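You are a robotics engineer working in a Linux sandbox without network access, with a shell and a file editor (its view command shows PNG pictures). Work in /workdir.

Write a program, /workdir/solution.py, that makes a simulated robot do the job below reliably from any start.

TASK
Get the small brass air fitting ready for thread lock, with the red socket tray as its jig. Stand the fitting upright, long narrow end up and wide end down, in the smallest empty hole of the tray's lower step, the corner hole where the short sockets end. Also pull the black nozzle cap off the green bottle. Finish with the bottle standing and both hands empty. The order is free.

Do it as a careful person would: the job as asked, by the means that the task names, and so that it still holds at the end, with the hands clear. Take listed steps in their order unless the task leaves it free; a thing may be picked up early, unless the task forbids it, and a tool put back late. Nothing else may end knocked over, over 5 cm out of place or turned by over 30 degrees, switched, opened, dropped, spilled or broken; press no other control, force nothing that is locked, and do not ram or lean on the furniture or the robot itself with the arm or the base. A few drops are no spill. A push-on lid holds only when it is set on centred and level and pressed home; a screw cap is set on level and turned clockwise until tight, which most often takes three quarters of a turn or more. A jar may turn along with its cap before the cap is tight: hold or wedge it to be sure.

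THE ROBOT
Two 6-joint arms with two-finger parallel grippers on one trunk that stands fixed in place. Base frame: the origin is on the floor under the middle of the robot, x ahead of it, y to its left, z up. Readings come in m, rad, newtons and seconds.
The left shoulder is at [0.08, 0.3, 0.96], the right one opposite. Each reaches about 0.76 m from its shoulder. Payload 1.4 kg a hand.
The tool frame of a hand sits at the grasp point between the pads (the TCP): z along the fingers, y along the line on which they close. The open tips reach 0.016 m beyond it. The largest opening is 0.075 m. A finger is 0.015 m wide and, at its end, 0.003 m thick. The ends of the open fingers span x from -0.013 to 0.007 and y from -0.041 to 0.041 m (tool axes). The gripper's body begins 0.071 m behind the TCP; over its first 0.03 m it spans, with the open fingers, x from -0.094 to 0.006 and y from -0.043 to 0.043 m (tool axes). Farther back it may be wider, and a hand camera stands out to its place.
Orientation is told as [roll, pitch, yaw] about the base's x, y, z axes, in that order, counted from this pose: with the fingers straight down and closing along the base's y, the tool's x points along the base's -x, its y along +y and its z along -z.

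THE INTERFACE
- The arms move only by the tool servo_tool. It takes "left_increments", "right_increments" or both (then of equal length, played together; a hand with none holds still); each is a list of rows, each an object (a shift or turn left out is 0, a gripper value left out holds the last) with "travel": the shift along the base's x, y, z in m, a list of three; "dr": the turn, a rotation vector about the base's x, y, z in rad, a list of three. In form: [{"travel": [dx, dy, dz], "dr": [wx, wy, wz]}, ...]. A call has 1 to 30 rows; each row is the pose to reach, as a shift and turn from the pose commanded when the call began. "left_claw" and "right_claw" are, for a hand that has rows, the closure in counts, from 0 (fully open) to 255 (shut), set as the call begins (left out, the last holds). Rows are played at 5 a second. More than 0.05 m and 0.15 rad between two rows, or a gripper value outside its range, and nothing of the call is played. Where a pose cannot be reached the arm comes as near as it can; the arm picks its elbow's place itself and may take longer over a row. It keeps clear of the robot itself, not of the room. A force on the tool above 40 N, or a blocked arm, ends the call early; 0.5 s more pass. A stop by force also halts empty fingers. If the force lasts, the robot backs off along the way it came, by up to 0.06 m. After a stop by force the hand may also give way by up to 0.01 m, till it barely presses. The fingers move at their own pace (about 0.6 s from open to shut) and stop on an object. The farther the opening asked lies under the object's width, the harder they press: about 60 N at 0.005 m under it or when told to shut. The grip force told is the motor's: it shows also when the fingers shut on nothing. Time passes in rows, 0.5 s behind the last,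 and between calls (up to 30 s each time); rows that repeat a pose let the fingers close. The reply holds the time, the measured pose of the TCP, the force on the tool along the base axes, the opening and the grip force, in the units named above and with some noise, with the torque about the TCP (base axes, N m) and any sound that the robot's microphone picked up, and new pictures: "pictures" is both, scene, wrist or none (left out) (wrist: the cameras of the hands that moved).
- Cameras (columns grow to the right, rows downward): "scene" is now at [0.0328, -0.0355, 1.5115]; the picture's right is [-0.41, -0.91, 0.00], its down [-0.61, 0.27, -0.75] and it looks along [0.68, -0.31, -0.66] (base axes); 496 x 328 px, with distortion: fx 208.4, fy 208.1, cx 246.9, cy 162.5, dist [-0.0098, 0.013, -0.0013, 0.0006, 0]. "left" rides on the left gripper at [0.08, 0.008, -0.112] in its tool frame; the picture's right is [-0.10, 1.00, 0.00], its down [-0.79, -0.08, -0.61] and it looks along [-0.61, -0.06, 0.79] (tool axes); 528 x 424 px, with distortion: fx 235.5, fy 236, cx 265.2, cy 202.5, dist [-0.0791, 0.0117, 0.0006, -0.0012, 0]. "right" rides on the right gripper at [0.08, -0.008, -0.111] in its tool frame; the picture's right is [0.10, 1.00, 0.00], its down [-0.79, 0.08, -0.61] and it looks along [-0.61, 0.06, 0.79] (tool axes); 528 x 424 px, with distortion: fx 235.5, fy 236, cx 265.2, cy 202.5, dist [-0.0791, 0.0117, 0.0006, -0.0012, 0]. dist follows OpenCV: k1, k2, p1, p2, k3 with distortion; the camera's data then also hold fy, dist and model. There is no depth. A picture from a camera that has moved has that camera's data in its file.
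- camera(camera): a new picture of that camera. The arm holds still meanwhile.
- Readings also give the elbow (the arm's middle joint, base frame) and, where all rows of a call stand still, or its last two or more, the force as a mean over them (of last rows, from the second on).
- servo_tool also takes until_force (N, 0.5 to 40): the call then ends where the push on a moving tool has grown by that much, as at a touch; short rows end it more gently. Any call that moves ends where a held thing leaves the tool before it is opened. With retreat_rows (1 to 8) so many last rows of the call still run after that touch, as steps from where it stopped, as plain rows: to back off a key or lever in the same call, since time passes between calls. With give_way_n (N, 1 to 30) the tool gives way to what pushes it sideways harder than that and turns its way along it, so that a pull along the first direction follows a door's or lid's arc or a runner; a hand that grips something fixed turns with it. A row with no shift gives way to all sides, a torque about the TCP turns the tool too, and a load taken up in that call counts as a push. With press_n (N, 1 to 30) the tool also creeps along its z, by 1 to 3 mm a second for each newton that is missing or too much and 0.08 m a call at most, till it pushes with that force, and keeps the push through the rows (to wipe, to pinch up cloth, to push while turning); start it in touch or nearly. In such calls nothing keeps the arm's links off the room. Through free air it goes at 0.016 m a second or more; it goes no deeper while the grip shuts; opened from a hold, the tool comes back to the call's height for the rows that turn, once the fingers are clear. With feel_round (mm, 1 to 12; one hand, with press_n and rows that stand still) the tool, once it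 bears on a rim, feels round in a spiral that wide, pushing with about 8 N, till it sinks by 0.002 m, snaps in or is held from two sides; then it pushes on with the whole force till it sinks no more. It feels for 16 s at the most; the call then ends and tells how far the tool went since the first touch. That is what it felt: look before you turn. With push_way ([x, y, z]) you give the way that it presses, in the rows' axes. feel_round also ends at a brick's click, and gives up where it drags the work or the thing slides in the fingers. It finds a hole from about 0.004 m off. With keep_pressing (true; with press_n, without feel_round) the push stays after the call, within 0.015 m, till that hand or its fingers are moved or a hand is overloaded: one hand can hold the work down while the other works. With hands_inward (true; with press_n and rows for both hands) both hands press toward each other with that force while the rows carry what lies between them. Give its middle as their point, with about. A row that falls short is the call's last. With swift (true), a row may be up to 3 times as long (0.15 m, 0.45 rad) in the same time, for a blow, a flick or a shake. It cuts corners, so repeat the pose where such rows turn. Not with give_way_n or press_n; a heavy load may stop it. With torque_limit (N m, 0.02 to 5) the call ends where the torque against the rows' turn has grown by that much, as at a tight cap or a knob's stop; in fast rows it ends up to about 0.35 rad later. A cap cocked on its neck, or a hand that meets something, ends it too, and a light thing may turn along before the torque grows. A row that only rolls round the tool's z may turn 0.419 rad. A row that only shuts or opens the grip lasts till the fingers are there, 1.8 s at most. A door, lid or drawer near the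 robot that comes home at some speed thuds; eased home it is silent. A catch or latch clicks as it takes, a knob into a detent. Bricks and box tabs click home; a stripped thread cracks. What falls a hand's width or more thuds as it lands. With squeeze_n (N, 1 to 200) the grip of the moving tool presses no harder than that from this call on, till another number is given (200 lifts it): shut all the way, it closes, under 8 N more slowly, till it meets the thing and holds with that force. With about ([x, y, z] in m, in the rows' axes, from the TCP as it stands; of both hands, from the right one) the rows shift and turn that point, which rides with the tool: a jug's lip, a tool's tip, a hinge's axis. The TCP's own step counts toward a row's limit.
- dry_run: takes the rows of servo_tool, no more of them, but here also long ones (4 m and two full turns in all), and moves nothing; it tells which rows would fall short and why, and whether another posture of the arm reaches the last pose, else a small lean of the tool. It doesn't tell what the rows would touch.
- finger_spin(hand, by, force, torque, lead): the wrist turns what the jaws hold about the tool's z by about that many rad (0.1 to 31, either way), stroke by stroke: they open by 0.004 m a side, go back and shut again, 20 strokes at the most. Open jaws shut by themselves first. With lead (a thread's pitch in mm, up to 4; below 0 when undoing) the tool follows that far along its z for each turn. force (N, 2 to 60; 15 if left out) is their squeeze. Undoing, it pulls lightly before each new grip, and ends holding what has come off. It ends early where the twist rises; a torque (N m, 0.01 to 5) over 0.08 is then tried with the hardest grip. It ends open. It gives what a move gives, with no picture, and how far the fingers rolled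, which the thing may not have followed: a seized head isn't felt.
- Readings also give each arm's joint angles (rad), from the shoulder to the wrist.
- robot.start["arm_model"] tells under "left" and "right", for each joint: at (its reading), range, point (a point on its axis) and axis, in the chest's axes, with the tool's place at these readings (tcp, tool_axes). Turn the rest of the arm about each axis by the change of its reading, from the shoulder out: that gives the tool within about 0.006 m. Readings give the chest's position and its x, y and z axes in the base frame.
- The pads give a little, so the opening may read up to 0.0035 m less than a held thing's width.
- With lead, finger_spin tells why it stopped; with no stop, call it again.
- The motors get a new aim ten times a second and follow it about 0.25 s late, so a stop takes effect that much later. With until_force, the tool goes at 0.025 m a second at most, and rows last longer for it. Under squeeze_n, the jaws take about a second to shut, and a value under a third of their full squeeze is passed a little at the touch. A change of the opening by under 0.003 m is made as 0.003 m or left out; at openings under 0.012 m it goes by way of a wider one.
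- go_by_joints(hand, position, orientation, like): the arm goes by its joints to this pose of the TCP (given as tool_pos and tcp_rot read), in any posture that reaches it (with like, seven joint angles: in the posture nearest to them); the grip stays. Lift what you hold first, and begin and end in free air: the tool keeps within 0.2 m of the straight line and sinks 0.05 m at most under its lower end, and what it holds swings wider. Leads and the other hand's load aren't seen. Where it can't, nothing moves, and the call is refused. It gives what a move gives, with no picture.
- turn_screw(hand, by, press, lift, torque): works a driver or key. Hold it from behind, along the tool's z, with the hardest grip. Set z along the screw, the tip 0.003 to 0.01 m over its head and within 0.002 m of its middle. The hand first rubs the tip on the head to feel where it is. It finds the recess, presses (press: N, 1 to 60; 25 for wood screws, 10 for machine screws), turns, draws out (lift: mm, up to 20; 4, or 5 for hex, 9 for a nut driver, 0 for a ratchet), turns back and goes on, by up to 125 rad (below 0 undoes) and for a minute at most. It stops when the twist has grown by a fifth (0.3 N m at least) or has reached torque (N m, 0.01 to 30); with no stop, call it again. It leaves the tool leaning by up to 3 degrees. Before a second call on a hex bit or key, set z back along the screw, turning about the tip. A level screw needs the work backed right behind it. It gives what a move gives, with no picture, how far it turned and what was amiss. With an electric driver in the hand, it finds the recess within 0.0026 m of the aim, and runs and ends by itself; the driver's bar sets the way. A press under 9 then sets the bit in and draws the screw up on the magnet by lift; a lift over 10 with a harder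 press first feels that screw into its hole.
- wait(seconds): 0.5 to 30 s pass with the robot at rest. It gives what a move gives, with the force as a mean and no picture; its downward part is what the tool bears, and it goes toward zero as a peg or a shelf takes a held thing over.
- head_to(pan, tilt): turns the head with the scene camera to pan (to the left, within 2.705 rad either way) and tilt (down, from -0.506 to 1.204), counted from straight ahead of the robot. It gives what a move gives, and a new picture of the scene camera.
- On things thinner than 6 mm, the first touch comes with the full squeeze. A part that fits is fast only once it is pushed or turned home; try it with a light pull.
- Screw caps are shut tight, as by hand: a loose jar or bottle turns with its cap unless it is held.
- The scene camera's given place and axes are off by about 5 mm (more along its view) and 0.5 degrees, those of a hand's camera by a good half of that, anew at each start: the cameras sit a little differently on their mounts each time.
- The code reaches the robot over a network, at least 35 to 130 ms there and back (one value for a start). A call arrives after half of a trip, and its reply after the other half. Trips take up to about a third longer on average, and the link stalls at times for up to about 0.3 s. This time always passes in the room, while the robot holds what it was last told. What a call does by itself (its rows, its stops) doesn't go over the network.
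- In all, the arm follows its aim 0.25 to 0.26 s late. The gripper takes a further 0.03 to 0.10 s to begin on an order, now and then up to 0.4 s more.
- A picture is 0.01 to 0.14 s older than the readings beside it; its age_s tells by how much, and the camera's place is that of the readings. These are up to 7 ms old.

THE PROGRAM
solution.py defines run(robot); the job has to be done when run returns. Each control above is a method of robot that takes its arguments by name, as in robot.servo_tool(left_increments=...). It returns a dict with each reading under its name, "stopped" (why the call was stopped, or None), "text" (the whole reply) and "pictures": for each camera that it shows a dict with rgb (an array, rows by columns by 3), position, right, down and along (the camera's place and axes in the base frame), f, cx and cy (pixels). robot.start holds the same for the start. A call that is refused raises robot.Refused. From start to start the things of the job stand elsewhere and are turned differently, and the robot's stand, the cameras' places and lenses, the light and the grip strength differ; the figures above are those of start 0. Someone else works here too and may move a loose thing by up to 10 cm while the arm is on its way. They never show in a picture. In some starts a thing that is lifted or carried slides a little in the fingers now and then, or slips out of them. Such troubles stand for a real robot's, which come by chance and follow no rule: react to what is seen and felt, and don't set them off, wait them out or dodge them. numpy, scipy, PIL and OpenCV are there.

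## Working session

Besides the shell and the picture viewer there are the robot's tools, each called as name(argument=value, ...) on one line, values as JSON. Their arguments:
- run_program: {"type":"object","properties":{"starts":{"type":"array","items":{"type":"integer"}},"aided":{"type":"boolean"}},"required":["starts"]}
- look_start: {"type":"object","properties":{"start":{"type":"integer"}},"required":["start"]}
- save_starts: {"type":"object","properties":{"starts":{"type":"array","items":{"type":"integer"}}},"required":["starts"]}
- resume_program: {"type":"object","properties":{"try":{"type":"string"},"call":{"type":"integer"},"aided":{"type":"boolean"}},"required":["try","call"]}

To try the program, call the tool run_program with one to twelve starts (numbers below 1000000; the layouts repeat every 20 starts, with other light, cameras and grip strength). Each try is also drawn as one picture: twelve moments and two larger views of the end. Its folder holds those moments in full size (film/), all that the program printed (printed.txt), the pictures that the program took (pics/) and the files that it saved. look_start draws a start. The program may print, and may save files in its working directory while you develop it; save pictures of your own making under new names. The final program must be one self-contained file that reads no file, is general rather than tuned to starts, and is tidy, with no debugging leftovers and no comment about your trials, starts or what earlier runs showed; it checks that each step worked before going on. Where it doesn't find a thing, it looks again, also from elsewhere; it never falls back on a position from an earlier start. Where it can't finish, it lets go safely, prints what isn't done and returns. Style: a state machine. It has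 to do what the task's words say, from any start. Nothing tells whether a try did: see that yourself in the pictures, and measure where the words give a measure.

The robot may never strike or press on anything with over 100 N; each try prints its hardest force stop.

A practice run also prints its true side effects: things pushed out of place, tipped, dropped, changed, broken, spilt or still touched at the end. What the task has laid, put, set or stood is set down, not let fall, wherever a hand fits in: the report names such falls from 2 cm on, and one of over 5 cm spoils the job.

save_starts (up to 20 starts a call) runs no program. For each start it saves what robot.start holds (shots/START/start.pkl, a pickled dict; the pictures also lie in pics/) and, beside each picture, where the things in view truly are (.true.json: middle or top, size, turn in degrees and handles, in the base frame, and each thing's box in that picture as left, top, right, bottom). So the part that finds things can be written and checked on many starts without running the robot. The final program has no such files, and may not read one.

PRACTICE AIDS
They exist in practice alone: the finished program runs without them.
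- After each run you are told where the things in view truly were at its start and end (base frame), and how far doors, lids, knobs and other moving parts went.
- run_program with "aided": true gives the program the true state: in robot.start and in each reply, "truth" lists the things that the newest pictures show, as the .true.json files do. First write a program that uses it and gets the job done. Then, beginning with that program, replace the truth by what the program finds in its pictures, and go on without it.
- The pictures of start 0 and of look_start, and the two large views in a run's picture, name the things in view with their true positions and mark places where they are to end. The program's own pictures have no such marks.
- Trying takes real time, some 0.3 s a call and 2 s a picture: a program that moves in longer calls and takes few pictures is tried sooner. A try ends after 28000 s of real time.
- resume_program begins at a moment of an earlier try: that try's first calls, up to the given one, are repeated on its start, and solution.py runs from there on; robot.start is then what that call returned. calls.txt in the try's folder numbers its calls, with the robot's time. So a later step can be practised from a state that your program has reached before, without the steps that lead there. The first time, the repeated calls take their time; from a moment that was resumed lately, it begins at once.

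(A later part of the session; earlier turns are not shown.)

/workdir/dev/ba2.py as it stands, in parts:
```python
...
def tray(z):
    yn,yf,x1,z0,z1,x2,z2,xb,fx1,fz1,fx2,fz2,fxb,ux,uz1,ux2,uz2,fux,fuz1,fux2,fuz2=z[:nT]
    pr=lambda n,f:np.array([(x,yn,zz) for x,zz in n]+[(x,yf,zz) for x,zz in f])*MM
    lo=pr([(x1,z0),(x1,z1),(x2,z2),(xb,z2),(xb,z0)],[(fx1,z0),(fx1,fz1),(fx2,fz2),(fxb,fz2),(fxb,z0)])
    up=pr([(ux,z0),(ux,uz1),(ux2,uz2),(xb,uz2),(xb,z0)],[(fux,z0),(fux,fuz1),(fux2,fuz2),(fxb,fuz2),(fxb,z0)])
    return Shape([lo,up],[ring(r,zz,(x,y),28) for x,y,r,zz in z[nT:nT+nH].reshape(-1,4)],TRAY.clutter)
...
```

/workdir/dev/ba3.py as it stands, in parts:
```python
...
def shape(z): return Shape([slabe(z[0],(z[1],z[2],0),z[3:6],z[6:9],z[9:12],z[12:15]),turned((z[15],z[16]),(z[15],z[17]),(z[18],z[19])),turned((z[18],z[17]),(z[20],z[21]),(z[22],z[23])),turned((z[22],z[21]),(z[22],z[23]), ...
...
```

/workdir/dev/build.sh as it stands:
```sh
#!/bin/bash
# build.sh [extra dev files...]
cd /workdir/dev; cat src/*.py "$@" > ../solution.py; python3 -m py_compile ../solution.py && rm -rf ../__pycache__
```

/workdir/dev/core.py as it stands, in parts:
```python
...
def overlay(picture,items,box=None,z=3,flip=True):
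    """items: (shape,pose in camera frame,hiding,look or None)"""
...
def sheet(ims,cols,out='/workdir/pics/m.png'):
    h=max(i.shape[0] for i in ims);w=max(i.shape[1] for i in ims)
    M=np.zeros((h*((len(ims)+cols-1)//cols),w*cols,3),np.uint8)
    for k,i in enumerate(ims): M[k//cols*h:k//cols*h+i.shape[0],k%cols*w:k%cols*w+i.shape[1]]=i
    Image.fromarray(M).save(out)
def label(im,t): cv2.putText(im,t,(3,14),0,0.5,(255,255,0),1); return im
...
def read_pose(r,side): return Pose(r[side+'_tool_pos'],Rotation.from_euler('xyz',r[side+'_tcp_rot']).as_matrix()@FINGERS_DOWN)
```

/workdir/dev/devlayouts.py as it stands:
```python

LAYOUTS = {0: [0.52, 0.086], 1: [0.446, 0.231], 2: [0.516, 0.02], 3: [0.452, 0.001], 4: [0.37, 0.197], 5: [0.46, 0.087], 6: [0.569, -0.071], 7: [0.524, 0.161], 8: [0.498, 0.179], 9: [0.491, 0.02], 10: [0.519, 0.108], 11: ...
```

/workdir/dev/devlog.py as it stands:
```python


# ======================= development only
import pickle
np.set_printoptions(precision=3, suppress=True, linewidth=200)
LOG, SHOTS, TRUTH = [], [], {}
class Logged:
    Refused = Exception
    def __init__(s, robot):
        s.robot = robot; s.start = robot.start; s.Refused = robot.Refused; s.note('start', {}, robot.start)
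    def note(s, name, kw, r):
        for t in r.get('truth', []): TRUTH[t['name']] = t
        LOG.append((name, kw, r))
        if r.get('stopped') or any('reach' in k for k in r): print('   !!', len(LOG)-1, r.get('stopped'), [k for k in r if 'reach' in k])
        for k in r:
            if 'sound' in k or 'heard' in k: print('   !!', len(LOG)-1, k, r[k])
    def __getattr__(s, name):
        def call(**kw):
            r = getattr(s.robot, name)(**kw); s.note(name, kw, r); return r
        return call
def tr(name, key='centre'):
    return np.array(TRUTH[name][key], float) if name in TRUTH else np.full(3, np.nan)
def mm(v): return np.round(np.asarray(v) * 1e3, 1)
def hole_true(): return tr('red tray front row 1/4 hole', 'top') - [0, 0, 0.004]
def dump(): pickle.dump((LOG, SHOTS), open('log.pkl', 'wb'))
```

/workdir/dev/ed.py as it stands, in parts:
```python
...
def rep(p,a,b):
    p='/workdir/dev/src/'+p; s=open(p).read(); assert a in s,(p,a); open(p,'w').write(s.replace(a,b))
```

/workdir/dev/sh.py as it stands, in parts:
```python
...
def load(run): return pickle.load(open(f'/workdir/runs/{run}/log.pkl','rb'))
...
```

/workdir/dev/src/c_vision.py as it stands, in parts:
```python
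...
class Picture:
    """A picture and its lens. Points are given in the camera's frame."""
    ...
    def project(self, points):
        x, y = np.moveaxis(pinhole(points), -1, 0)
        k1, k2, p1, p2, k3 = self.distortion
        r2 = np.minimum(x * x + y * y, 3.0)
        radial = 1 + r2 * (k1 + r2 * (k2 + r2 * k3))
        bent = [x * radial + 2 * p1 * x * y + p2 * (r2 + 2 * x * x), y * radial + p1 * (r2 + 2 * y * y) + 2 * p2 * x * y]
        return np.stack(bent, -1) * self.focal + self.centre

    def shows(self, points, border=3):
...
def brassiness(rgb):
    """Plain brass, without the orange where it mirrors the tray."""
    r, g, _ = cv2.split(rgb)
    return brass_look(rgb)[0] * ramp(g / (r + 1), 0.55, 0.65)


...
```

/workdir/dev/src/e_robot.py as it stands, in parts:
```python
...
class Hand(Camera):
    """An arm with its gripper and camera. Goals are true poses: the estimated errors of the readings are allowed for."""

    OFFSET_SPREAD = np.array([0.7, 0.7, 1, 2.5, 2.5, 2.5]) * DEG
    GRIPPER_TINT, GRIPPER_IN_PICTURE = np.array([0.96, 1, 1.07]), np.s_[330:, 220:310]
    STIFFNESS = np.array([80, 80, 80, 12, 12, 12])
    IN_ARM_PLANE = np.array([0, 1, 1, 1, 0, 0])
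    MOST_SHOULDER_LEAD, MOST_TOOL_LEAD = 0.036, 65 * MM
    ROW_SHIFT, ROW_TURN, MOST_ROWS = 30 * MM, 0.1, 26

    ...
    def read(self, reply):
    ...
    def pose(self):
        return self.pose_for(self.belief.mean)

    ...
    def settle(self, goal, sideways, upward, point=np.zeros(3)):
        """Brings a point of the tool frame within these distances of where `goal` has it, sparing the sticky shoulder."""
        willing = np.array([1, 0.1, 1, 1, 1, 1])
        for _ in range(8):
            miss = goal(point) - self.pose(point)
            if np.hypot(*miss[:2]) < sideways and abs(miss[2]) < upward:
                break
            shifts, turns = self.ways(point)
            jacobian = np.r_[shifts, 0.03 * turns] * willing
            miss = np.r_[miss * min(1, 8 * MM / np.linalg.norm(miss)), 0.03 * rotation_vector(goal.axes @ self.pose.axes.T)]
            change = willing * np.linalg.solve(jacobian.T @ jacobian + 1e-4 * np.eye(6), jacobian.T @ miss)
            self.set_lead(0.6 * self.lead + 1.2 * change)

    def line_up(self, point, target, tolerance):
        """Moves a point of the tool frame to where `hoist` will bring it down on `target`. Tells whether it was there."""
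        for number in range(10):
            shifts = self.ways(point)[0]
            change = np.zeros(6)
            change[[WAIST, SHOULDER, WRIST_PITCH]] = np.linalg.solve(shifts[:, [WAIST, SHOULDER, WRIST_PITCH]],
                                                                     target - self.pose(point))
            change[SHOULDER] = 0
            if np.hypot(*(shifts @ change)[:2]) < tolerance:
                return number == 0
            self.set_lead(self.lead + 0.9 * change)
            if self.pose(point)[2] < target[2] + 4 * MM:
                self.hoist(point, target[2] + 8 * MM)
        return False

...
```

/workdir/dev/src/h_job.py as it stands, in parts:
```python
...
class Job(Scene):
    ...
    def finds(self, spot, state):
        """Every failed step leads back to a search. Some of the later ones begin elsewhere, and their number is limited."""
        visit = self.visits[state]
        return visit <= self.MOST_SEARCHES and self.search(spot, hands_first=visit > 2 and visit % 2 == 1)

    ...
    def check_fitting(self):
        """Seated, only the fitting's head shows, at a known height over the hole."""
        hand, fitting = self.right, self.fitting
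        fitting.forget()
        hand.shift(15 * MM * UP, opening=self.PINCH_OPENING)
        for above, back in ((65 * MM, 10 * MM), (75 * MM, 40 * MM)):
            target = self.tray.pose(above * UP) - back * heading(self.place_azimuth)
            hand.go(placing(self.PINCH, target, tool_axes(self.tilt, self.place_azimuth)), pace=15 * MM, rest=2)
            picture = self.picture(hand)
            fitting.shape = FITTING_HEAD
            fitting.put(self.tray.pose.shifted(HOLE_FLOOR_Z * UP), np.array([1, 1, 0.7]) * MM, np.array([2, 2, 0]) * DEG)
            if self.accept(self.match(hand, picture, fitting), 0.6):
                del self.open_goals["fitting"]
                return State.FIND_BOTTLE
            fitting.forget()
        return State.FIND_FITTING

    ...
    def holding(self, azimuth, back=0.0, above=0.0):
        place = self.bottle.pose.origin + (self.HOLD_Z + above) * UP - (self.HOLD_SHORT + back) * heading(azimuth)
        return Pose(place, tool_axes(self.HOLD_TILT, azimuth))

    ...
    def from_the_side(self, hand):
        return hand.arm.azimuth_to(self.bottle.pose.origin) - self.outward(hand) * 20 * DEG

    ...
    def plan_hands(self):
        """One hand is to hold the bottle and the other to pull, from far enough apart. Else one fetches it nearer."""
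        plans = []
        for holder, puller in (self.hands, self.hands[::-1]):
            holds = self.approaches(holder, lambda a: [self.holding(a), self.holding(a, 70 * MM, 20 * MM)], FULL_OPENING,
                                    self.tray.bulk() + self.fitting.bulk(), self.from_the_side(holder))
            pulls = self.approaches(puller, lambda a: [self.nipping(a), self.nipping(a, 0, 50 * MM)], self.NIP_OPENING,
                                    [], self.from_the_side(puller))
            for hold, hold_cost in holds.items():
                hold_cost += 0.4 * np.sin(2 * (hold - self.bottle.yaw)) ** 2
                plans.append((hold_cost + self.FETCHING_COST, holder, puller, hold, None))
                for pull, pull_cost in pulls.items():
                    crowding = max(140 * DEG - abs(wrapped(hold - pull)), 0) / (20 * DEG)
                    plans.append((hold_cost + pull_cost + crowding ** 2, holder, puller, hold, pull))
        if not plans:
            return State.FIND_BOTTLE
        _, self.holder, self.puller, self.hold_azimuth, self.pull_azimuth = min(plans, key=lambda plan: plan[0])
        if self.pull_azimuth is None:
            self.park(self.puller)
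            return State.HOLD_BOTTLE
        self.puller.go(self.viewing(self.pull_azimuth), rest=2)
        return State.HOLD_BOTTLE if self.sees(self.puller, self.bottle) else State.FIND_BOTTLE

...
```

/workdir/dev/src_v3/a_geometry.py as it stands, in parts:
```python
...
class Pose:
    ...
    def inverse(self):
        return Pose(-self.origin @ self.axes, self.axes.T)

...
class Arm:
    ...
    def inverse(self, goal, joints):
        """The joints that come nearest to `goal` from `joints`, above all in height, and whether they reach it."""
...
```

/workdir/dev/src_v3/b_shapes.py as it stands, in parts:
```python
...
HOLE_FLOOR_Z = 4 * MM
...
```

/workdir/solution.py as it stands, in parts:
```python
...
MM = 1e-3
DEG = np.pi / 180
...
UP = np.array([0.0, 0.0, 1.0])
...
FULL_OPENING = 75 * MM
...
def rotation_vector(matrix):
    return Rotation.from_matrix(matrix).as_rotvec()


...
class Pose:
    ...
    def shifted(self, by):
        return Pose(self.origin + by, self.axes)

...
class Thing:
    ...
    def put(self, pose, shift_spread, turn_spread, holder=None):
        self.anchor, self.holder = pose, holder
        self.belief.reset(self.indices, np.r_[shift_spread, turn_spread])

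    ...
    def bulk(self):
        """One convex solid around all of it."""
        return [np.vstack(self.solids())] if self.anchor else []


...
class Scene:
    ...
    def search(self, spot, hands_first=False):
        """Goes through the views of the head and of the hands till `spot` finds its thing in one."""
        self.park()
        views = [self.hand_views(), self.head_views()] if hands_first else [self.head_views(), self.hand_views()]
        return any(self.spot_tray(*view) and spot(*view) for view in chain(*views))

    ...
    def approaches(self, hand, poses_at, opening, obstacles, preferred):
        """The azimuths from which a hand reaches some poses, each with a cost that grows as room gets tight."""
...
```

```bash
cd /workdir/dev; python3 - <<'EOF'
from ed import *
rep('c_vision.py','''        bent = [x * radial + 2 * p1 * x * y + p2 * (r2 + 2 * x * x), y * radial + p1 * (r2 + 2 * y * y) + 2 * p2 * x * y]
''','''        bent = [x * radial + 2 * p1 * x * y + p2 * (r2 + 2 * x * x),
                y * radial + 2 * p2 * x * y + p1 * (r2 + 2 * y * y)]
''')
rep('e_robot.py','"""An arm with its gripper and camera. Goals are true poses: the estimated errors of the readings are allowed for."""','"""An arm with its gripper and camera. Goals are true poses: the estimated errors of its readings are undone."""')
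rep('e_robot.py','"""Brings a point of the tool frame within these distances of where `goal` has it, sparing the sticky shoulder."""','"""Brings a point of the tool frame this near to where `goal` has it, sparing the sticky shoulder."""')
rep('e_robot.py','''            miss = np.r_[miss * min(1, 8 * MM / np.linalg.norm(miss)), 0.03 * rotation_vector(goal.axes @ self.pose.axes.T)]
''','''            turn = rotation_vector(goal.axes @ self.pose.axes.T)
            miss = np.r_[miss * min(1, 8 * MM / np.linalg.norm(miss)), 0.03 * turn]
''')
rep('e_robot.py','"""Moves a point of the tool frame to where `hoist` will bring it down on `target`. Tells whether it was there."""','"""Moves a point of the tool frame to where `hoist` brings it down on `target`. Tells if it was there."""')
rep('h_job.py','"""Every failed step leads back to a search. Some of the later ones begin elsewhere, and their number is limited."""','"""Every failed step leads back to a search. Their number is limited, and some later ones begin elsewhere."""')
rep('h_job.py','''            fitting.put(self.tray.pose.shifted(HOLE_FLOOR_Z * UP), np.array([1, 1, 0.7]) * MM, np.array([2, 2, 0]) * DEG)
''','''            seated = self.tray.pose.shifted(HOLE_FLOOR_Z * UP)
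            fitting.put(seated, np.array([1, 1, 0.7]) * MM, np.array([2, 2, 0]) * DEG)
''')
rep('h_job.py','''            holds = self.approaches(holder, lambda a: [self.holding(a), self.holding(a, 70 * MM, 20 * MM)], FULL_OPENING,
                                    self.tray.bulk() + self.fitting.bulk(), self.from_the_side(holder))
''','''            holds = self.approaches(holder, lambda a: [self.holding(a), self.holding(a, 70 * MM, 20 * MM)],
                                    FULL_OPENING, self.tray.bulk() + self.fitting.bulk(), self.from_the_side(holder))
''')
p='/workdir/dev/src/b_shapes.py'; s=open(p).read(); open(p,'w').write(s.rstrip('\n')+'\n\n\n')
EOF
./build.sh; cd ..; awk 'length>120{print FILENAME":"NR": "length}' solution.py; python3 - <<'EOF'
import re
s=open('/workdir/solution.py').read()
print([s[:m.start()].count('\n') for m in re.finditer(r'\n\n\n\n',s)], s.count('\n'))
print([s[m.start()-4:m.start()+5] for m in re.finditer(r'^# -----',s,re.M)])
EOF
cp solution.py dev/solution_clean_v4.py
```

```text
[] 1430
[')\n\n\n# ---', ')\n\n\n# ---', ')\n\n\n# ---', 'h\n\n\n# ---', 'p\n\n\n# ---', ')\n\n\n# ---', ')\n\n\n# ---']
```

run_program(starts=[3100,3221,3342,3463,3584,3605,3726,3847,3968,4089,4112,4233], aided=false)

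```text
start 3100: the program ran to its end; ended at 191 s after 142 calls; force stops 0; side effects: none; picture: runs/019_start3100/film.png
truly, at the start (base frame, m): red tray front row 1/4 hole top [0.637, -0.176, 0.904], turned -105.0 degrees; thread lock bottle middle [0.52, 0.086, 0.975], turned 80.0 degrees; nozzle cap middle [0.52, 0.086, 1.039], turned 80.0 degrees; short socket middle [0.643, -0.156, 0.917], turned -111.0 degrees; short socket middle [0.649, -0.136, 0.917], turned -131.0 degrees; short socket middle [0.654, -0.116, 0.917], turned -107.0 degrees; short socket middle [0.66, -0.095, 0.917], turned -139.0 degrees; grease brush middle [0.491, 0.672, 0.903], turned -82.0 degrees; short socket middle [0.668, -0.074, 0.918], turned -35.0 degrees; large drive adapter middle [0.743, -0.224, 0.922], turned -62.0 degrees; short socket middle [0.675, -0.05, 0.918], turned -109.0 degrees
truly, at the end (base frame, m): red tray front row 1/4 hole top [0.637, -0.176, 0.904], turned -105.0 degrees; thread lock bottle middle [0.517, 0.087, 0.975], turned 81.0 degrees; grease brush middle [0.491, 0.672, 0.903], turned -82.0 degrees; tester hex middle [0.503, -0.788, 0.95], turned to 0.0 degrees (shut 0.0, open 60.0); red peak pointer middle [0.548, -0.767, 0.946], turned to 0.0 degrees (shut 0.0, open 62.0); hand ratchet middle [0.6, 0.718, 0.91], turned -90.0 degrees
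truly, parts that move: tester hex turns from 0 (shut) to 60 (open) degrees: 0 at the start, 0 to 0 on the way, 0 at the end; red peak pointer turns from 0 (shut) to 62 (open) degrees: 0 at the start, 0 to 0 on the way, 0 at the end
Done.

start 3221: the program ran to its end; ended at 186 s after 133 calls; force stops 0; side effects: none; picture: runs/019_start3221/film.png
truly, at the start (base frame, m): brass air fitting middle [0.503, -0.213, 0.913], turned 67.0 degrees; red tray front row 1/4 hole top [0.637, -0.076, 0.904], turned -105.0 degrees; thread lock bottle middle [0.446, 0.231, 0.975], turned 88.0 degrees; nozzle cap middle [0.446, 0.231, 1.039], turned 88.0 degrees; short socket middle [0.643, -0.056, 0.917], turned -111.0 degrees; short socket middle [0.691, 0.104, 0.918], turned -103.0 degrees; short socket middle [0.649, -0.036, 0.917], turned -131.0 degrees; tester hex middle [0.503, -0.688, 0.95], turned to 0.0 degrees (shut 0.0, open 60.0); short socket middle [0.683, 0.076, 0.918], turned -105.0 degrees; red peak pointer middle [0.548, -0.667, 0.946], turned to 0.0 degrees (shut 0.0, open 62.0); short socket middle [0.675, 0.05, 0.918], turned -109.0 degrees
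truly, at the end (base frame, m): red tray front row 1/4 hole top [0.637, -0.076, 0.904], turned -105.0 degrees; thread lock bottle middle [0.444, 0.233, 0.975], turned 88.0 degrees; tester hex middle [0.503, -0.688, 0.95], turned to 0.0 degrees (shut 0.0, open 60.0); red peak pointer middle [0.548, -0.667, 0.946], turned to 0.0 degrees (shut 0.0, open 62.0); grease brush middle [0.491, 0.772, 0.903], turned -82.0 degrees; nozzle cap middle [0.582, 0.339, 0.925], turned 140.0 degrees
truly, parts that move: tester hex turns from 0 (shut) to 60 (open) degrees: 0 at the start, 0 to 0 on the way, 0 at the end; red peak pointer turns from 0 (shut) to 62 (open) degrees: 0 at the start, 0 to 0 on the way, 0 at the end; universal joint head turns from -28 (shut) to 28 (open) degrees: 13 at the start, 13 to 13 on the way, 13 at the end
Done.

start 3342: the program ran to its end; ended at 189 s after 139 calls; force stops 0; side effects: none; picture: runs/019_start3342/film.png
truly, at the start (base frame, m): brass air fitting middle [0.506, -0.372, 0.913], turned 156.0 degrees; red tray front row 1/4 hole top [0.637, -0.176, 0.904], turned -105.0 degrees; thread lock bottle middle [0.516, 0.02, 0.975], turned 1.0 degrees; tester hex middle [0.503, -0.788, 0.95], turned to 0.0 degrees (shut 0.0, open 60.0); red peak pointer middle [0.548, -0.767, 0.946], turned to 0.0 degrees (shut 0.0, open 62.0); nozzle cap middle [0.516, 0.02, 1.039], turned 1.0 degrees
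truly, at the end (base frame, m): red tray front row 1/4 hole top [0.637, -0.176, 0.904], turned -105.0 degrees; thread lock bottle middle [0.514, 0.022, 0.975], turned 1.0 degrees; grease brush middle [0.491, 0.672, 0.903], turned -82.0 degrees; tester hex middle [0.503, -0.788, 0.95], turned to 0.0 degrees (shut 0.0, open 60.0); red peak pointer middle [0.548, -0.767, 0.946], turned to 0.0 degrees (shut 0.0, open 62.0); hand ratchet middle [0.6, 0.718, 0.91], turned -90.0 degrees
truly, parts that move: tester hex turns from 0 (shut) to 60 (open) degrees: 0 at the start, 0 to 0 on the way, 0 at the end; red peak pointer turns from 0 (shut) to 62 (open) degrees: 0 at the start, 0 to 0 on the way, 0 at the end
Done.

start 3463: the program ran to its end; ended at 169 s after 121 calls; force stops 0; side effects: none; picture: runs/019_start3463/film.png
truly, at the start (base frame, m): brass air fitting middle [0.531, -0.161, 0.913], turned 10.0 degrees; red tray front row 1/4 hole top [0.587, -0.126, 0.904], turned -105.0 degrees; thread lock bottle middle [0.452, 0.001, 0.975], turned -93.0 degrees; nozzle cap middle [0.452, 0.001, 1.039], turned -93.0 degrees; tester hex middle [0.453, -0.738, 0.95], turned to 0.0 degrees (shut 0.0, open 60.0); red peak pointer middle [0.498, -0.717, 0.946], turned to 0.0 degrees (shut 0.0, open 62.0); short socket middle [0.641, 0.054, 0.918], turned -103.0 degrees; short socket middle [0.633, 0.026, 0.918], turned -105.0 degrees; deep socket middle [0.719, 0.17, 0.935], turned 45.0 degrees; deep socket middle [0.714, 0.15, 0.935], turned 15.0 degrees; deep socket middle [0.708, 0.129, 0.935], turned 95.0 degrees
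truly, at the end (base frame, m): brass air fitting middle [0.586, -0.127, 0.917], turned -2.0 degrees; red tray front row 1/4 hole top [0.587, -0.126, 0.904], turned -105.0 degrees; thread lock bottle middle [0.449, 0.0, 0.975], turned -101.0 degrees; tester hex middle [0.453, -0.738, 0.95], turned to 0.0 degrees (shut 0.0, open 60.0); grease brush middle [0.441, 0.722, 0.903], turned -82.0 degrees; red peak pointer middle [0.498, -0.717, 0.946], turned to 0.0 degrees (shut 0.0, open 62.0); hand ratchet middle [0.55, 0.768, 0.91], turned -90.0 degrees; battery pack middle [0.68, 0.649, 0.921], turned 97.0 degrees
truly, parts that move: tester hex turns from 0 (shut) to 60 (open) degrees: 0 at the start, 0 to 0 on the way, 0 at the end; red peak pointer turns from 0 (shut) to 62 (open) degrees: 0 at the start, 0 to 0 on the way, 0 at the end
Done.

start 3584: the program ran to its end; ended at 170 s after 131 calls; force stops 0; side effects: none; picture: runs/019_start3584/film.png
truly, at the start (base frame, m): brass air fitting middle [0.531, -0.05, 0.913], turned -43.0 degrees; red tray front row 1/4 hole top [0.587, 0.024, 0.904], turned -105.0 degrees; thread lock bottle middle [0.37, 0.197, 0.975], turned 8.0 degrees; nozzle cap middle [0.37, 0.197, 1.039], turned 8.0 degrees; short socket middle [0.641, 0.204, 0.918], turned -103.0 degrees; short socket middle [0.633, 0.176, 0.918], turned -105.0 degrees; short socket middle [0.625, 0.15, 0.918], turned -109.0 degrees; short socket middle [0.618, 0.126, 0.918], turned -35.0 degrees; short socket middle [0.61, 0.105, 0.917], turned -139.0 degrees; short socket middle [0.604, 0.084, 0.917], turned -107.0 degrees; socket tray middle [0.654, 0.182, 0.919], turned -105.0 degrees; short socket middle [0.599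, 0.064, 0.917], turned -131.0 degrees; deep socket middle [0.678, 0.185, 0.935], turned -113.0 degrees; deep socket middle [0.669, 0.158, 0.935], turned -85.0 degrees; deep socket middle [0.686, 0.212, 0.935], turned -83.0 degrees; short socket middle [0.593, 0.044, 0.917], turned -111.0 degrees
truly, at the end (base frame, m): brass air fitting middle [0.585, 0.024, 0.917], turned -58.0 degrees; red tray front row 1/4 hole top [0.587, 0.024, 0.904], turned -105.0 degrees; thread lock bottle middle [0.368, 0.199, 0.975], turned 8.0 degrees; tester hex middle [0.453, -0.588, 0.95], turned to 0.0 degrees (shut 0.0, open 60.0); red peak pointer middle [0.498, -0.567, 0.946], turned to 0.0 degrees (shut 0.0, open 62.0); nozzle cap middle [0.504, 0.31, 0.925], turned 47.0 degrees
truly, parts that move: tester hex turns from 0 (shut) to 60 (open) degrees: 0 at the start, 0 to 0 on the way, 0 at the end; red peak pointer turns from 0 (shut) to 62 (open) degrees: 0 at the start, 0 to 0 on the way, 0 at the end
Done.

start 3605: the program ran to its end; ended at 173 s after 134 calls; force stops 0; side effects: none; picture: runs/019_start3605/film.png
truly, at the start (base frame, m): brass air fitting middle [0.548, -0.369, 0.913], turned 136.0 degrees; red tray front row 1/4 hole top [0.637, -0.176, 0.904], turned -105.0 degrees; thread lock bottle middle [0.46, 0.087, 0.975], turned 161.0 degrees; nozzle cap middle [0.46, 0.087, 1.039], turned 161.0 degrees; tester hex middle [0.503, -0.788, 0.95], turned to 0.0 degrees (shut 0.0, open 60.0); red peak pointer middle [0.548, -0.767, 0.946], turned to 0.0 degrees (shut 0.0, open 62.0); grease brush middle [0.491, 0.672, 0.903], turned -82.0 degrees
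truly, at the end (base frame, m): brass air fitting middle [0.637, -0.175, 0.917], turned 158.0 degrees; red tray front row 1/4 hole top [0.637, -0.176, 0.904], turned -105.0 degrees; thread lock bottle middle [0.458, 0.089, 0.975], turned 161.0 degrees; grease brush middle [0.491, 0.672, 0.903], turned -82.0 degrees; tester hex middle [0.503, -0.788, 0.95], turned to 0.0 degrees (shut 0.0, open 60.0); red peak pointer middle [0.548, -0.767, 0.946], turned to 0.0 degrees (shut 0.0, open 62.0); hand ratchet middle [0.6, 0.718, 0.91], turned -90.0 degrees
truly, parts that move: tester hex turns from 0 (shut) to 60 (open) degrees: 0 at the start, 0 to 0 on the way, 0 at the end; red peak pointer turns from 0 (shut) to 62 (open) degrees: 0 at the start, 0 to 0 on the way, 0 at the end
Done.

start 3726: the program ran to its end; ended at 169 s after 127 calls; force stops 0; side effects: none; picture: runs/019_start3726/film.png
truly, at the start (base frame, m): brass air fitting middle [0.429, -0.33, 0.913], turned 138.0 degrees; red tray front row 1/4 hole top [0.637, -0.176, 0.904], turned -105.0 degrees; thread lock bottle middle [0.569, -0.071, 0.975], turned 103.0 degrees; tester hex middle [0.503, -0.788, 0.95], turned to 0.0 degrees (shut 0.0, open 60.0); red peak pointer middle [0.548, -0.767, 0.946], turned to 0.0 degrees (shut 0.0, open 62.0); grease brush middle [0.491, 0.672, 0.903], turned -82.0 degrees
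truly, at the end (base frame, m): brass air fitting middle [0.637, -0.175, 0.917], turned 149.0 degrees; red tray front row 1/4 hole top [0.637, -0.176, 0.904], turned -105.0 degrees; thread lock bottle middle [0.569, -0.072, 0.975], turned 98.0 degrees; grease brush middle [0.491, 0.672, 0.903], turned -82.0 degrees; tester hex middle [0.503, -0.788, 0.95], turned to 0.0 degrees (shut 0.0, open 60.0); red peak pointer middle [0.548, -0.767, 0.946], turned to 0.0 degrees (shut 0.0, open 62.0); nozzle cap middle [0.479, -0.185, 0.925], turned 59.0 degrees; hand ratchet middle [0.6, 0.718, 0.91], turned -90.0 degrees
truly, parts that move: tester hex turns from 0 (shut) to 60 (open) degrees: 0 at the start, 0 to 0 on the way, 0 at the end; red peak pointer turns from 0 (shut) to 62 (open) degrees: 0 at the start, 0 to 0 on the way, 0 at the end
Done.

start 3847: the program ran to its end; ended at 174 s after 127 calls; force stops 0; side effects: none; picture: runs/019_start3847/film.png
truly, at the start (base frame, m): brass air fitting middle [0.537, -0.047, 0.913], turned -104.0 degrees; red tray front row 1/4 hole top [0.587, 0.024, 0.904], turned -105.0 degrees; thread lock bottle middle [0.524, 0.161, 0.975], turned -89.0 degrees; nozzle cap middle [0.524, 0.161, 1.039], turned -89.0 degrees; tester hex middle [0.453, -0.588, 0.95], turned to 0.0 degrees (shut 0.0, open 60.0); red peak pointer middle [0.498, -0.567, 0.946], turned to 0.0 degrees (shut 0.0, open 62.0); short socket middle [0.641, 0.204, 0.918], turned -103.0 degrees; short socket middle [0.633, 0.176, 0.918], turned -105.0 degrees; short socket middle [0.625, 0.15, 0.918], turned -109.0 degrees; short socket middle [0.618, 0.126, 0.918], turned -35.0 degrees; short socket middle [0.61, 0.105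, 0.917], turned -139.0 degrees; short socket middle [0.604, 0.084, 0.917], turned -107.0 degrees; socket tray middle [0.654, 0.182, 0.919], turned -105.0 degrees; short socket middle [0.599, 0.064, 0.917], turned -131.0 degrees; deep socket middle [0.678, 0.185, 0.935], turned -113.0 degrees; deep socket middle [0.669, 0.158, 0.935], turned -85.0 degrees
truly, at the end (base frame, m): brass air fitting middle [0.587, 0.023, 0.917], turned -125.0 degrees; red tray front row 1/4 hole top [0.587, 0.024, 0.904], turned -105.0 degrees; thread lock bottle middle [0.521, 0.162, 0.975], turned -93.0 degrees; tester hex middle [0.453, -0.588, 0.95], turned to 0.0 degrees (shut 0.0, open 60.0); red peak pointer middle [0.498, -0.567, 0.946], turned to 0.0 degrees (shut 0.0, open 62.0); nozzle cap middle [0.499, 0.312, 0.925], turned -43.0 degrees
truly, parts that move: tester hex turns from 0 (shut) to 60 (open) degrees: 0 at the start, 0 to 0 on the way, 0 at the end; red peak pointer turns from 0 (shut) to 62 (open) degrees: 0 at the start, 0 to 0 on the way, 0 at the end
Done.

start 3968: the program ran to its end; ended at 192 s after 136 calls; force stops 0; side effects: none; picture: runs/019_start3968/film.png
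truly, at the start (base frame, m): brass air fitting middle [0.579, -0.141, 0.913], turned 63.0 degrees; red tray front row 1/4 hole top [0.637, -0.126, 0.904], turned -105.0 degrees; thread lock bottle middle [0.498, 0.179, 0.975], turned 89.0 degrees; nozzle cap middle [0.498, 0.179, 1.039], turned 89.0 degrees; short socket middle [0.643, -0.106, 0.917], turned -111.0 degrees; short socket middle [0.649, -0.086, 0.917], turned -131.0 degrees; short socket middle [0.654, -0.066, 0.917], turned -107.0 degrees; short socket middle [0.66, -0.045, 0.917], turned -139.0 degrees
truly, at the end (base frame, m): red tray front row 1/4 hole top [0.637, -0.126, 0.904], turned -105.0 degrees; thread lock bottle middle [0.495, 0.182, 0.975], turned 90.0 degrees; grease brush middle [0.491, 0.722, 0.903], turned -82.0 degrees; tester hex middle [0.503, -0.738, 0.95], turned to 0.0 degrees (shut 0.0, open 60.0); red peak pointer middle [0.548, -0.717, 0.946], turned to 0.0 degrees (shut 0.0, open 62.0); nozzle cap middle [0.592, 0.302, 0.925], turned 136.0 degrees; hand ratchet middle [0.6, 0.768, 0.91], turned -90.0 degrees
truly, parts that move: tester hex turns from 0 (shut) to 60 (open) degrees: 0 at the start, 0 to 0 on the way, 0 at the end; red peak pointer turns from 0 (shut) to 62 (open) degrees: 0 at the start, 0 to 0 on the way, 0 at the end
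Done.

start 4089: the program ran to its end; ended at 192 s after 148 calls; force stops 0; side effects: none; picture: runs/019_start4089/film.png
truly, at the start (base frame, m): brass air fitting middle [0.531, -0.257, 0.913], turned 174.0 degrees; red tray front row 1/4 hole top [0.587, -0.176, 0.904], turned -105.0 degrees; thread lock bottle middle [0.491, 0.02, 0.975], turned 10.0 degrees; nozzle cap middle [0.491, 0.02, 1.039], turned 10.0 degrees; tester hex middle [0.453, -0.788, 0.95], turned to 0.0 degrees (shut 0.0, open 60.0); red peak pointer middle [0.498, -0.767, 0.946], turned to 0.0 degrees (shut 0.0, open 62.0); grease brush middle [0.441, 0.672, 0.903], turned -82.0 degrees
truly, at the end (base frame, m): red tray front row 1/4 hole top [0.587, -0.176, 0.904], turned -105.0 degrees; thread lock bottle middle [0.489, 0.018, 0.975], turned 10.0 degrees; grease brush middle [0.441, 0.672, 0.903], turned -82.0 degrees; tester hex middle [0.453, -0.788, 0.95], turned to 0.0 degrees (shut 0.0, open 60.0); red peak pointer middle [0.498, -0.767, 0.946], turned to 0.0 degrees (shut 0.0, open 62.0); hand ratchet middle [0.55, 0.718, 0.91], turned -90.0 degrees; battery pack middle [0.68, 0.599, 0.921], turned 97.0 degrees
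truly, parts that move: tester hex turns from 0 (shut) to 60 (open) degrees: 0 at the start, 0 to 0 on the way, 0 at the end; red peak pointer turns from 0 (shut) to 62 (open) degrees: 0 at the start, 0 to 0 on the way, 0 at the end
Done.

start 4112: the program ran to its end; ended at 189 s after 152 calls; force stops 0; side effects: none; picture: runs/019_start4112/film.png
truly, at the start (base frame, m): brass air fitting middle [0.586, -0.166, 0.913], turned -64.0 degrees; red tray front row 1/4 hole top [0.687, -0.126, 0.904], turned -105.0 degrees; thread lock bottle middle [0.514, 0.14, 0.975], turned 99.0 degrees; nozzle cap middle [0.514, 0.14, 1.039], turned 99.0 degrees; short socket middle [0.693, -0.106, 0.917], turned -111.0 degrees; short socket middle [0.699, -0.086, 0.917], turned -131.0 degrees
truly, at the end (base frame, m): red tray front row 1/4 hole top [0.687, -0.126, 0.904], turned -105.0 degrees; thread lock bottle middle [0.512, 0.141, 0.975], turned 93.0 degrees; tester hex middle [0.553, -0.738, 0.95], turned to 0.0 degrees (shut 0.0, open 60.0); red peak pointer middle [0.598, -0.717, 0.946], turned to 0.0 degrees (shut 0.0, open 62.0); nozzle cap middle [0.627, 0.256, 0.925], turned 130.0 degrees
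truly, parts that move: tester hex turns from 0 (shut) to 60 (open) degrees: 0 at the start, 0 to 0 on the way, 0 at the end; red peak pointer turns from 0 (shut) to 62 (open) degrees: 0 at the start, 0 to 0 on the way, 0 at the end
Done.

start 4233: the program ran to its end; ended at 174 s after 131 calls; force stops 0; side effects: none; picture: runs/019_start4233/film.png
truly, at the start (base frame, m): brass air fitting middle [0.563, -0.274, 0.913], turned -125.0 degrees; red tray front row 1/4 hole top [0.687, -0.176, 0.904], turned -105.0 degrees; thread lock bottle middle [0.547, 0.112, 0.975], turned -178.0 degrees; nozzle cap middle [0.547, 0.112, 1.039], turned -178.0 degrees; short socket middle [0.693, -0.156, 0.917], turned -111.0 degrees; short socket middle [0.699, -0.136, 0.917], turned -131.0 degrees; grease brush middle [0.541, 0.672, 0.903], turned -82.0 degrees; short socket middle [0.704, -0.116, 0.917], turned -107.0 degrees
truly, at the end (base frame, m): red tray front row 1/4 hole top [0.687, -0.176, 0.904], turned -105.0 degrees; thread lock bottle middle [0.546, 0.114, 0.975], turned -178.0 degrees; grease brush middle [0.541, 0.672, 0.903], turned -82.0 degrees; tester hex middle [0.553, -0.788, 0.95], turned to 0.0 degrees (shut 0.0, open 60.0); red peak pointer middle [0.598, -0.767, 0.946], turned to 0.0 degrees (shut 0.0, open 62.0); hand ratchet middle [0.65, 0.718, 0.91], turned -90.0 degrees
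truly, parts that move: tester hex turns from 0 (shut) to 60 (open) degrees: 0 at the start, 0 to 0 on the way, 0 at the end; red peak pointer turns from 0 (shut) to 62 (open) degrees: 0 at the start, 0 to 0 on the way, 0 at the end
Done.
```

```bash
cd /workdir; ls runs/019_start3100 runs/019_start3100/film; ls runs/019_start3100/pics | grep -v json | tr '\n' ' '; sed -n 1,12p runs/019_start3100/calls.txt | cut -c1-200
```

```text
runs/019_start3100:
calls.txt
film
film.png
pics
printed.txt
solution.py

runs/019_start3100/film:
00_0s.png
01_14s.png
02_21s.png
03_32s.png
04_49s.png
05_71s.png
06_82s.png
07_106s.png
08_129s.png
09_152s.png
10_190s.png
11_191s.png
000_left.png 000_right.png 000_scene.png 009_scene.png 010_scene.png 011_scene.png 012_scene.png 014_right.png 015_scene.png 016_scene.png 018_right.png 020_right.png 032_right.png 035_right.png 037_right.png 040_right.png 042_right.png 045_right.png 047_right.png 050_right.png 054_right.png 064_right.png 071_right.png 076_scene.png 077_scene.png 079_right.png 082_left.png 085_left.png 089_right.png 091_right.png 096_right.png 098_right.png 101_right.png 103_left.png 105_left.png 111_left.png 130_left.png 134_left.png 137_left.png 167_scene.png 168_scene.png 1 1.8 s servo_tool
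2 4.1 s servo_tool
3 6.6 s servo_tool
4 8.4 s servo_tool
5 10.6 s servo_tool
6 13.0 s servo_tool
7 14.2 s head_to
8 14.3 s camera
9 15.7 s head_to
10 15.8 s camera
11 19.2 s servo_tool
12 20.0 s servo_tool
```

View /workdir/runs/019_start3100/film.png

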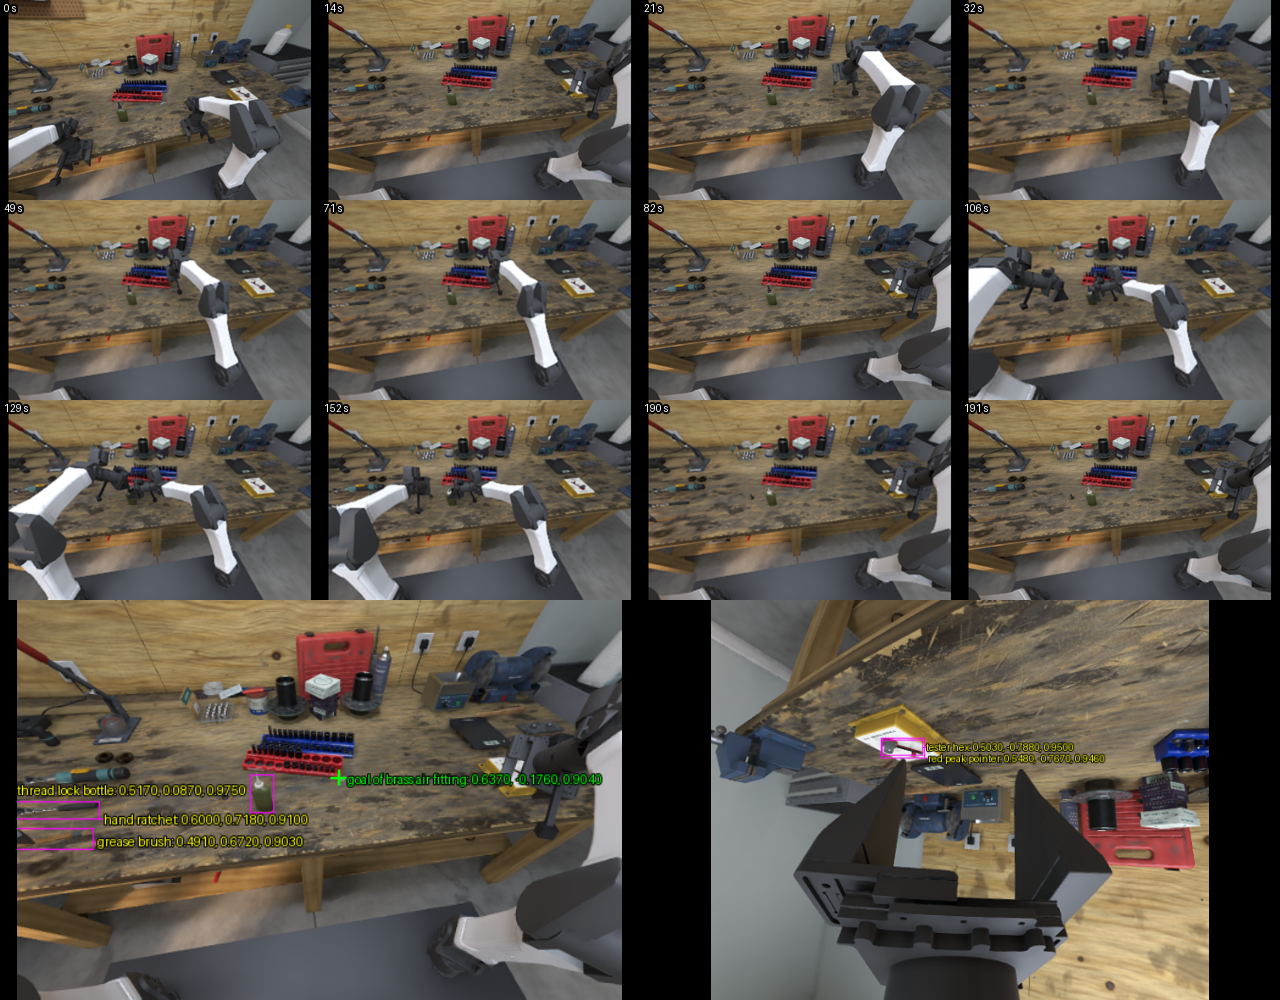

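```bash
cd /workdir/dev; cat ../runs/019_start3100/pics/071_right.json | cut -c1-400; cat > verify.py <<'EOF'
from core import *
import sys,json,os,re
HOLES={0:(.637,-.176),1:(.637,-.076),2:(.637,-.176),3:(.587,-.126),4:(.587,.024),5:(.637,-.176),6:(.637,-.176),7:(.587,.024),8:(.637,-.126),9:(.587,-.176),10:(.587,-.176),11:(.637,-.076),12:(.687,-.126),13:(.687,-.176)}
exec(open('devlayouts.py').read())
def pic(f):
    d=json.load(open(f[:-3]+'json')); d['rgb']=np.asarray(Image.open(f).convert('RGB')); return Picture(d)
def crop(p,c,w,h,z,flip): return overlay(p,[],(c[0]-w,c[1]-h,c[0]+w,c[1]+h),z,flip)
ims=[]
for d in sorted(glob.glob(f'/workdir/runs/{sys.argv[1]}_*')):
    n=int(d.split('start')[1]); fs=sorted(glob.glob(d+'/pics/*.png')); names=[os.path.basename(f) for f in fs]
    first_left=next(i for i,x in enumerate(names) if 'left' in x and not x.startswith('000'))
    k=max(i for i in range(first_left) if 'scene' in names[i])
    while 'scene' in names[k]: k-=1
    p=pic(fs[k]); b=brassiness(p.rgb)[60:330,130:400]; b=cv2.GaussianBlur(b,(0,0),4); y,x=np.unravel_index(b.argmax(),b.shape)
    a=crop(p,(x+130,y+60),50,45,2.2,True)
    s=pic([f for f in fs if 'scene' in f][-1]); c=s.project(s.read_pose.inverse()(np.r_[LAYOUTS[n%20],0.96]))
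    e=crop(s,c,60,33,3,False)
    h=min(a.shape[0],e.shape[0]); ims.append(label(np.hstack([a[:h],e[:h]]).copy(),str(n)))
sheet(ims,3)
EOF
python3 verify.py 019
```

```text
{"position": [0.4878, -0.1954, 1.0065], "right": [-0.1674, 0.9843, -0.0562], "down": [0.1779, 0.0863, 0.9802], "along": [0.9697, 0.1541, -0.1896], "f": 235.5, "cx": 265.2, "cy": 202.5, "fy": 236.0, "dist": [-0.0791, 0.0117, 0.0006, -0.0012, 0], "model": "radial", "age_s": 0.037}
```

View /workdir/pics/m.png

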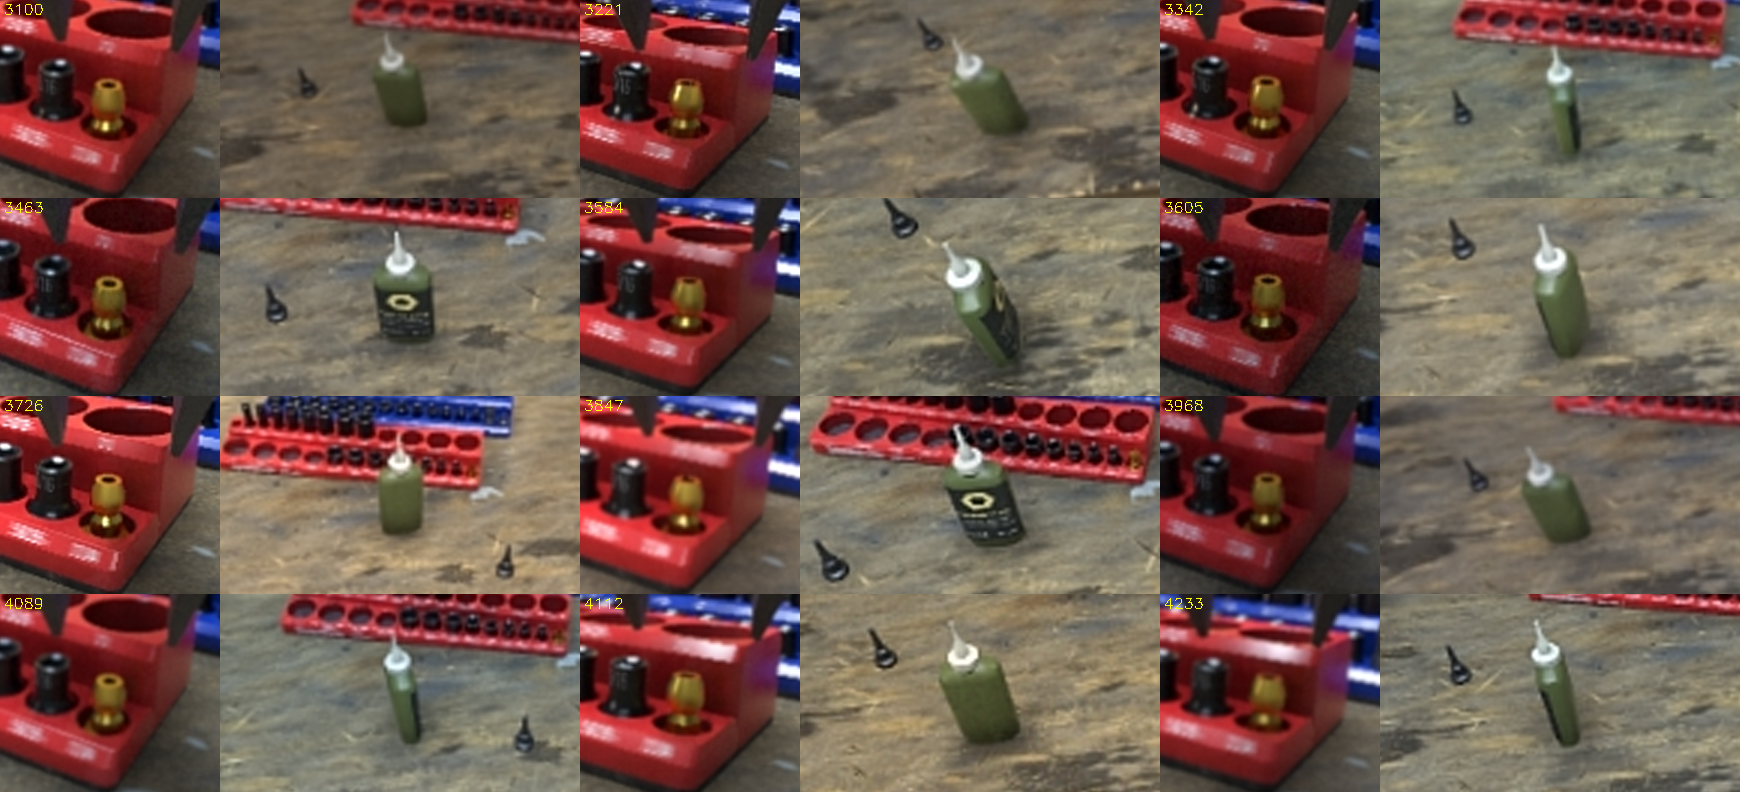

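```bash
cd /workdir/dev; ./build.sh devlog.py devjob.py; cat summ.py | cut -c1-200
```

```text
from sh import *
import re,os
for d in sorted(glob.glob(f'../runs/{sys.argv[1]}_*')):
    run=os.path.basename(d); T=open(d+'/trace.txt').read(); LOG,SH=load(run); out=run[9:].ljust(7)
    ins=T[T.find('INSERT_FITTING'):T.find('RELEASE_FITTING')]
    out+=re.search(r'plan tilt (\d+)',T).group(1)+'deg tries '+str([float(x) for x in re.findall(r'hoist to 4.0 from \S+ got (\S+)',ins)])
    e=re.findall(r'fitting ok.*err (\[.*?\]).*\n.*hoist to 4.0',ins); out+=' err '+' '.join(e)
    last={}; first={}
    for n,k,r in LOG:
        for t in r.get('truth',[]): last[t['name']]=t; first.setdefault(t['name'],t)
    if last:
        f,b,c=last['brass air fitting'],last['thread lock bottle'],last.get('nozzle cap')
        out+=f" | fit {np.round((np.array(f['centre'])-last['red tray front row 1/4 hole']['top'])*1e3)} t{f['tilt']} bottle moved {np.linalg.norm(np.array(b['centre'])-first['thread lock bottle']['ce
    p=re.search(r'PULL_CAP call (\d+)',T); q=re.search(r'!! (\d+) heard pop',T)
    if p and q: out+=f' pop+{int(q.group(1))-int(p.group(1))}'
    out+=' '+' '.join(re.findall(r'nozzle (\w+ \S+)',T)); print(out)
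    for l in T.splitlines():
        if ('!!' in l and 'pop' not in l) or (' NO ' in l and ' tray ' not in l and len(sys.argv)>2): print('        ',l.strip()[:150])
```

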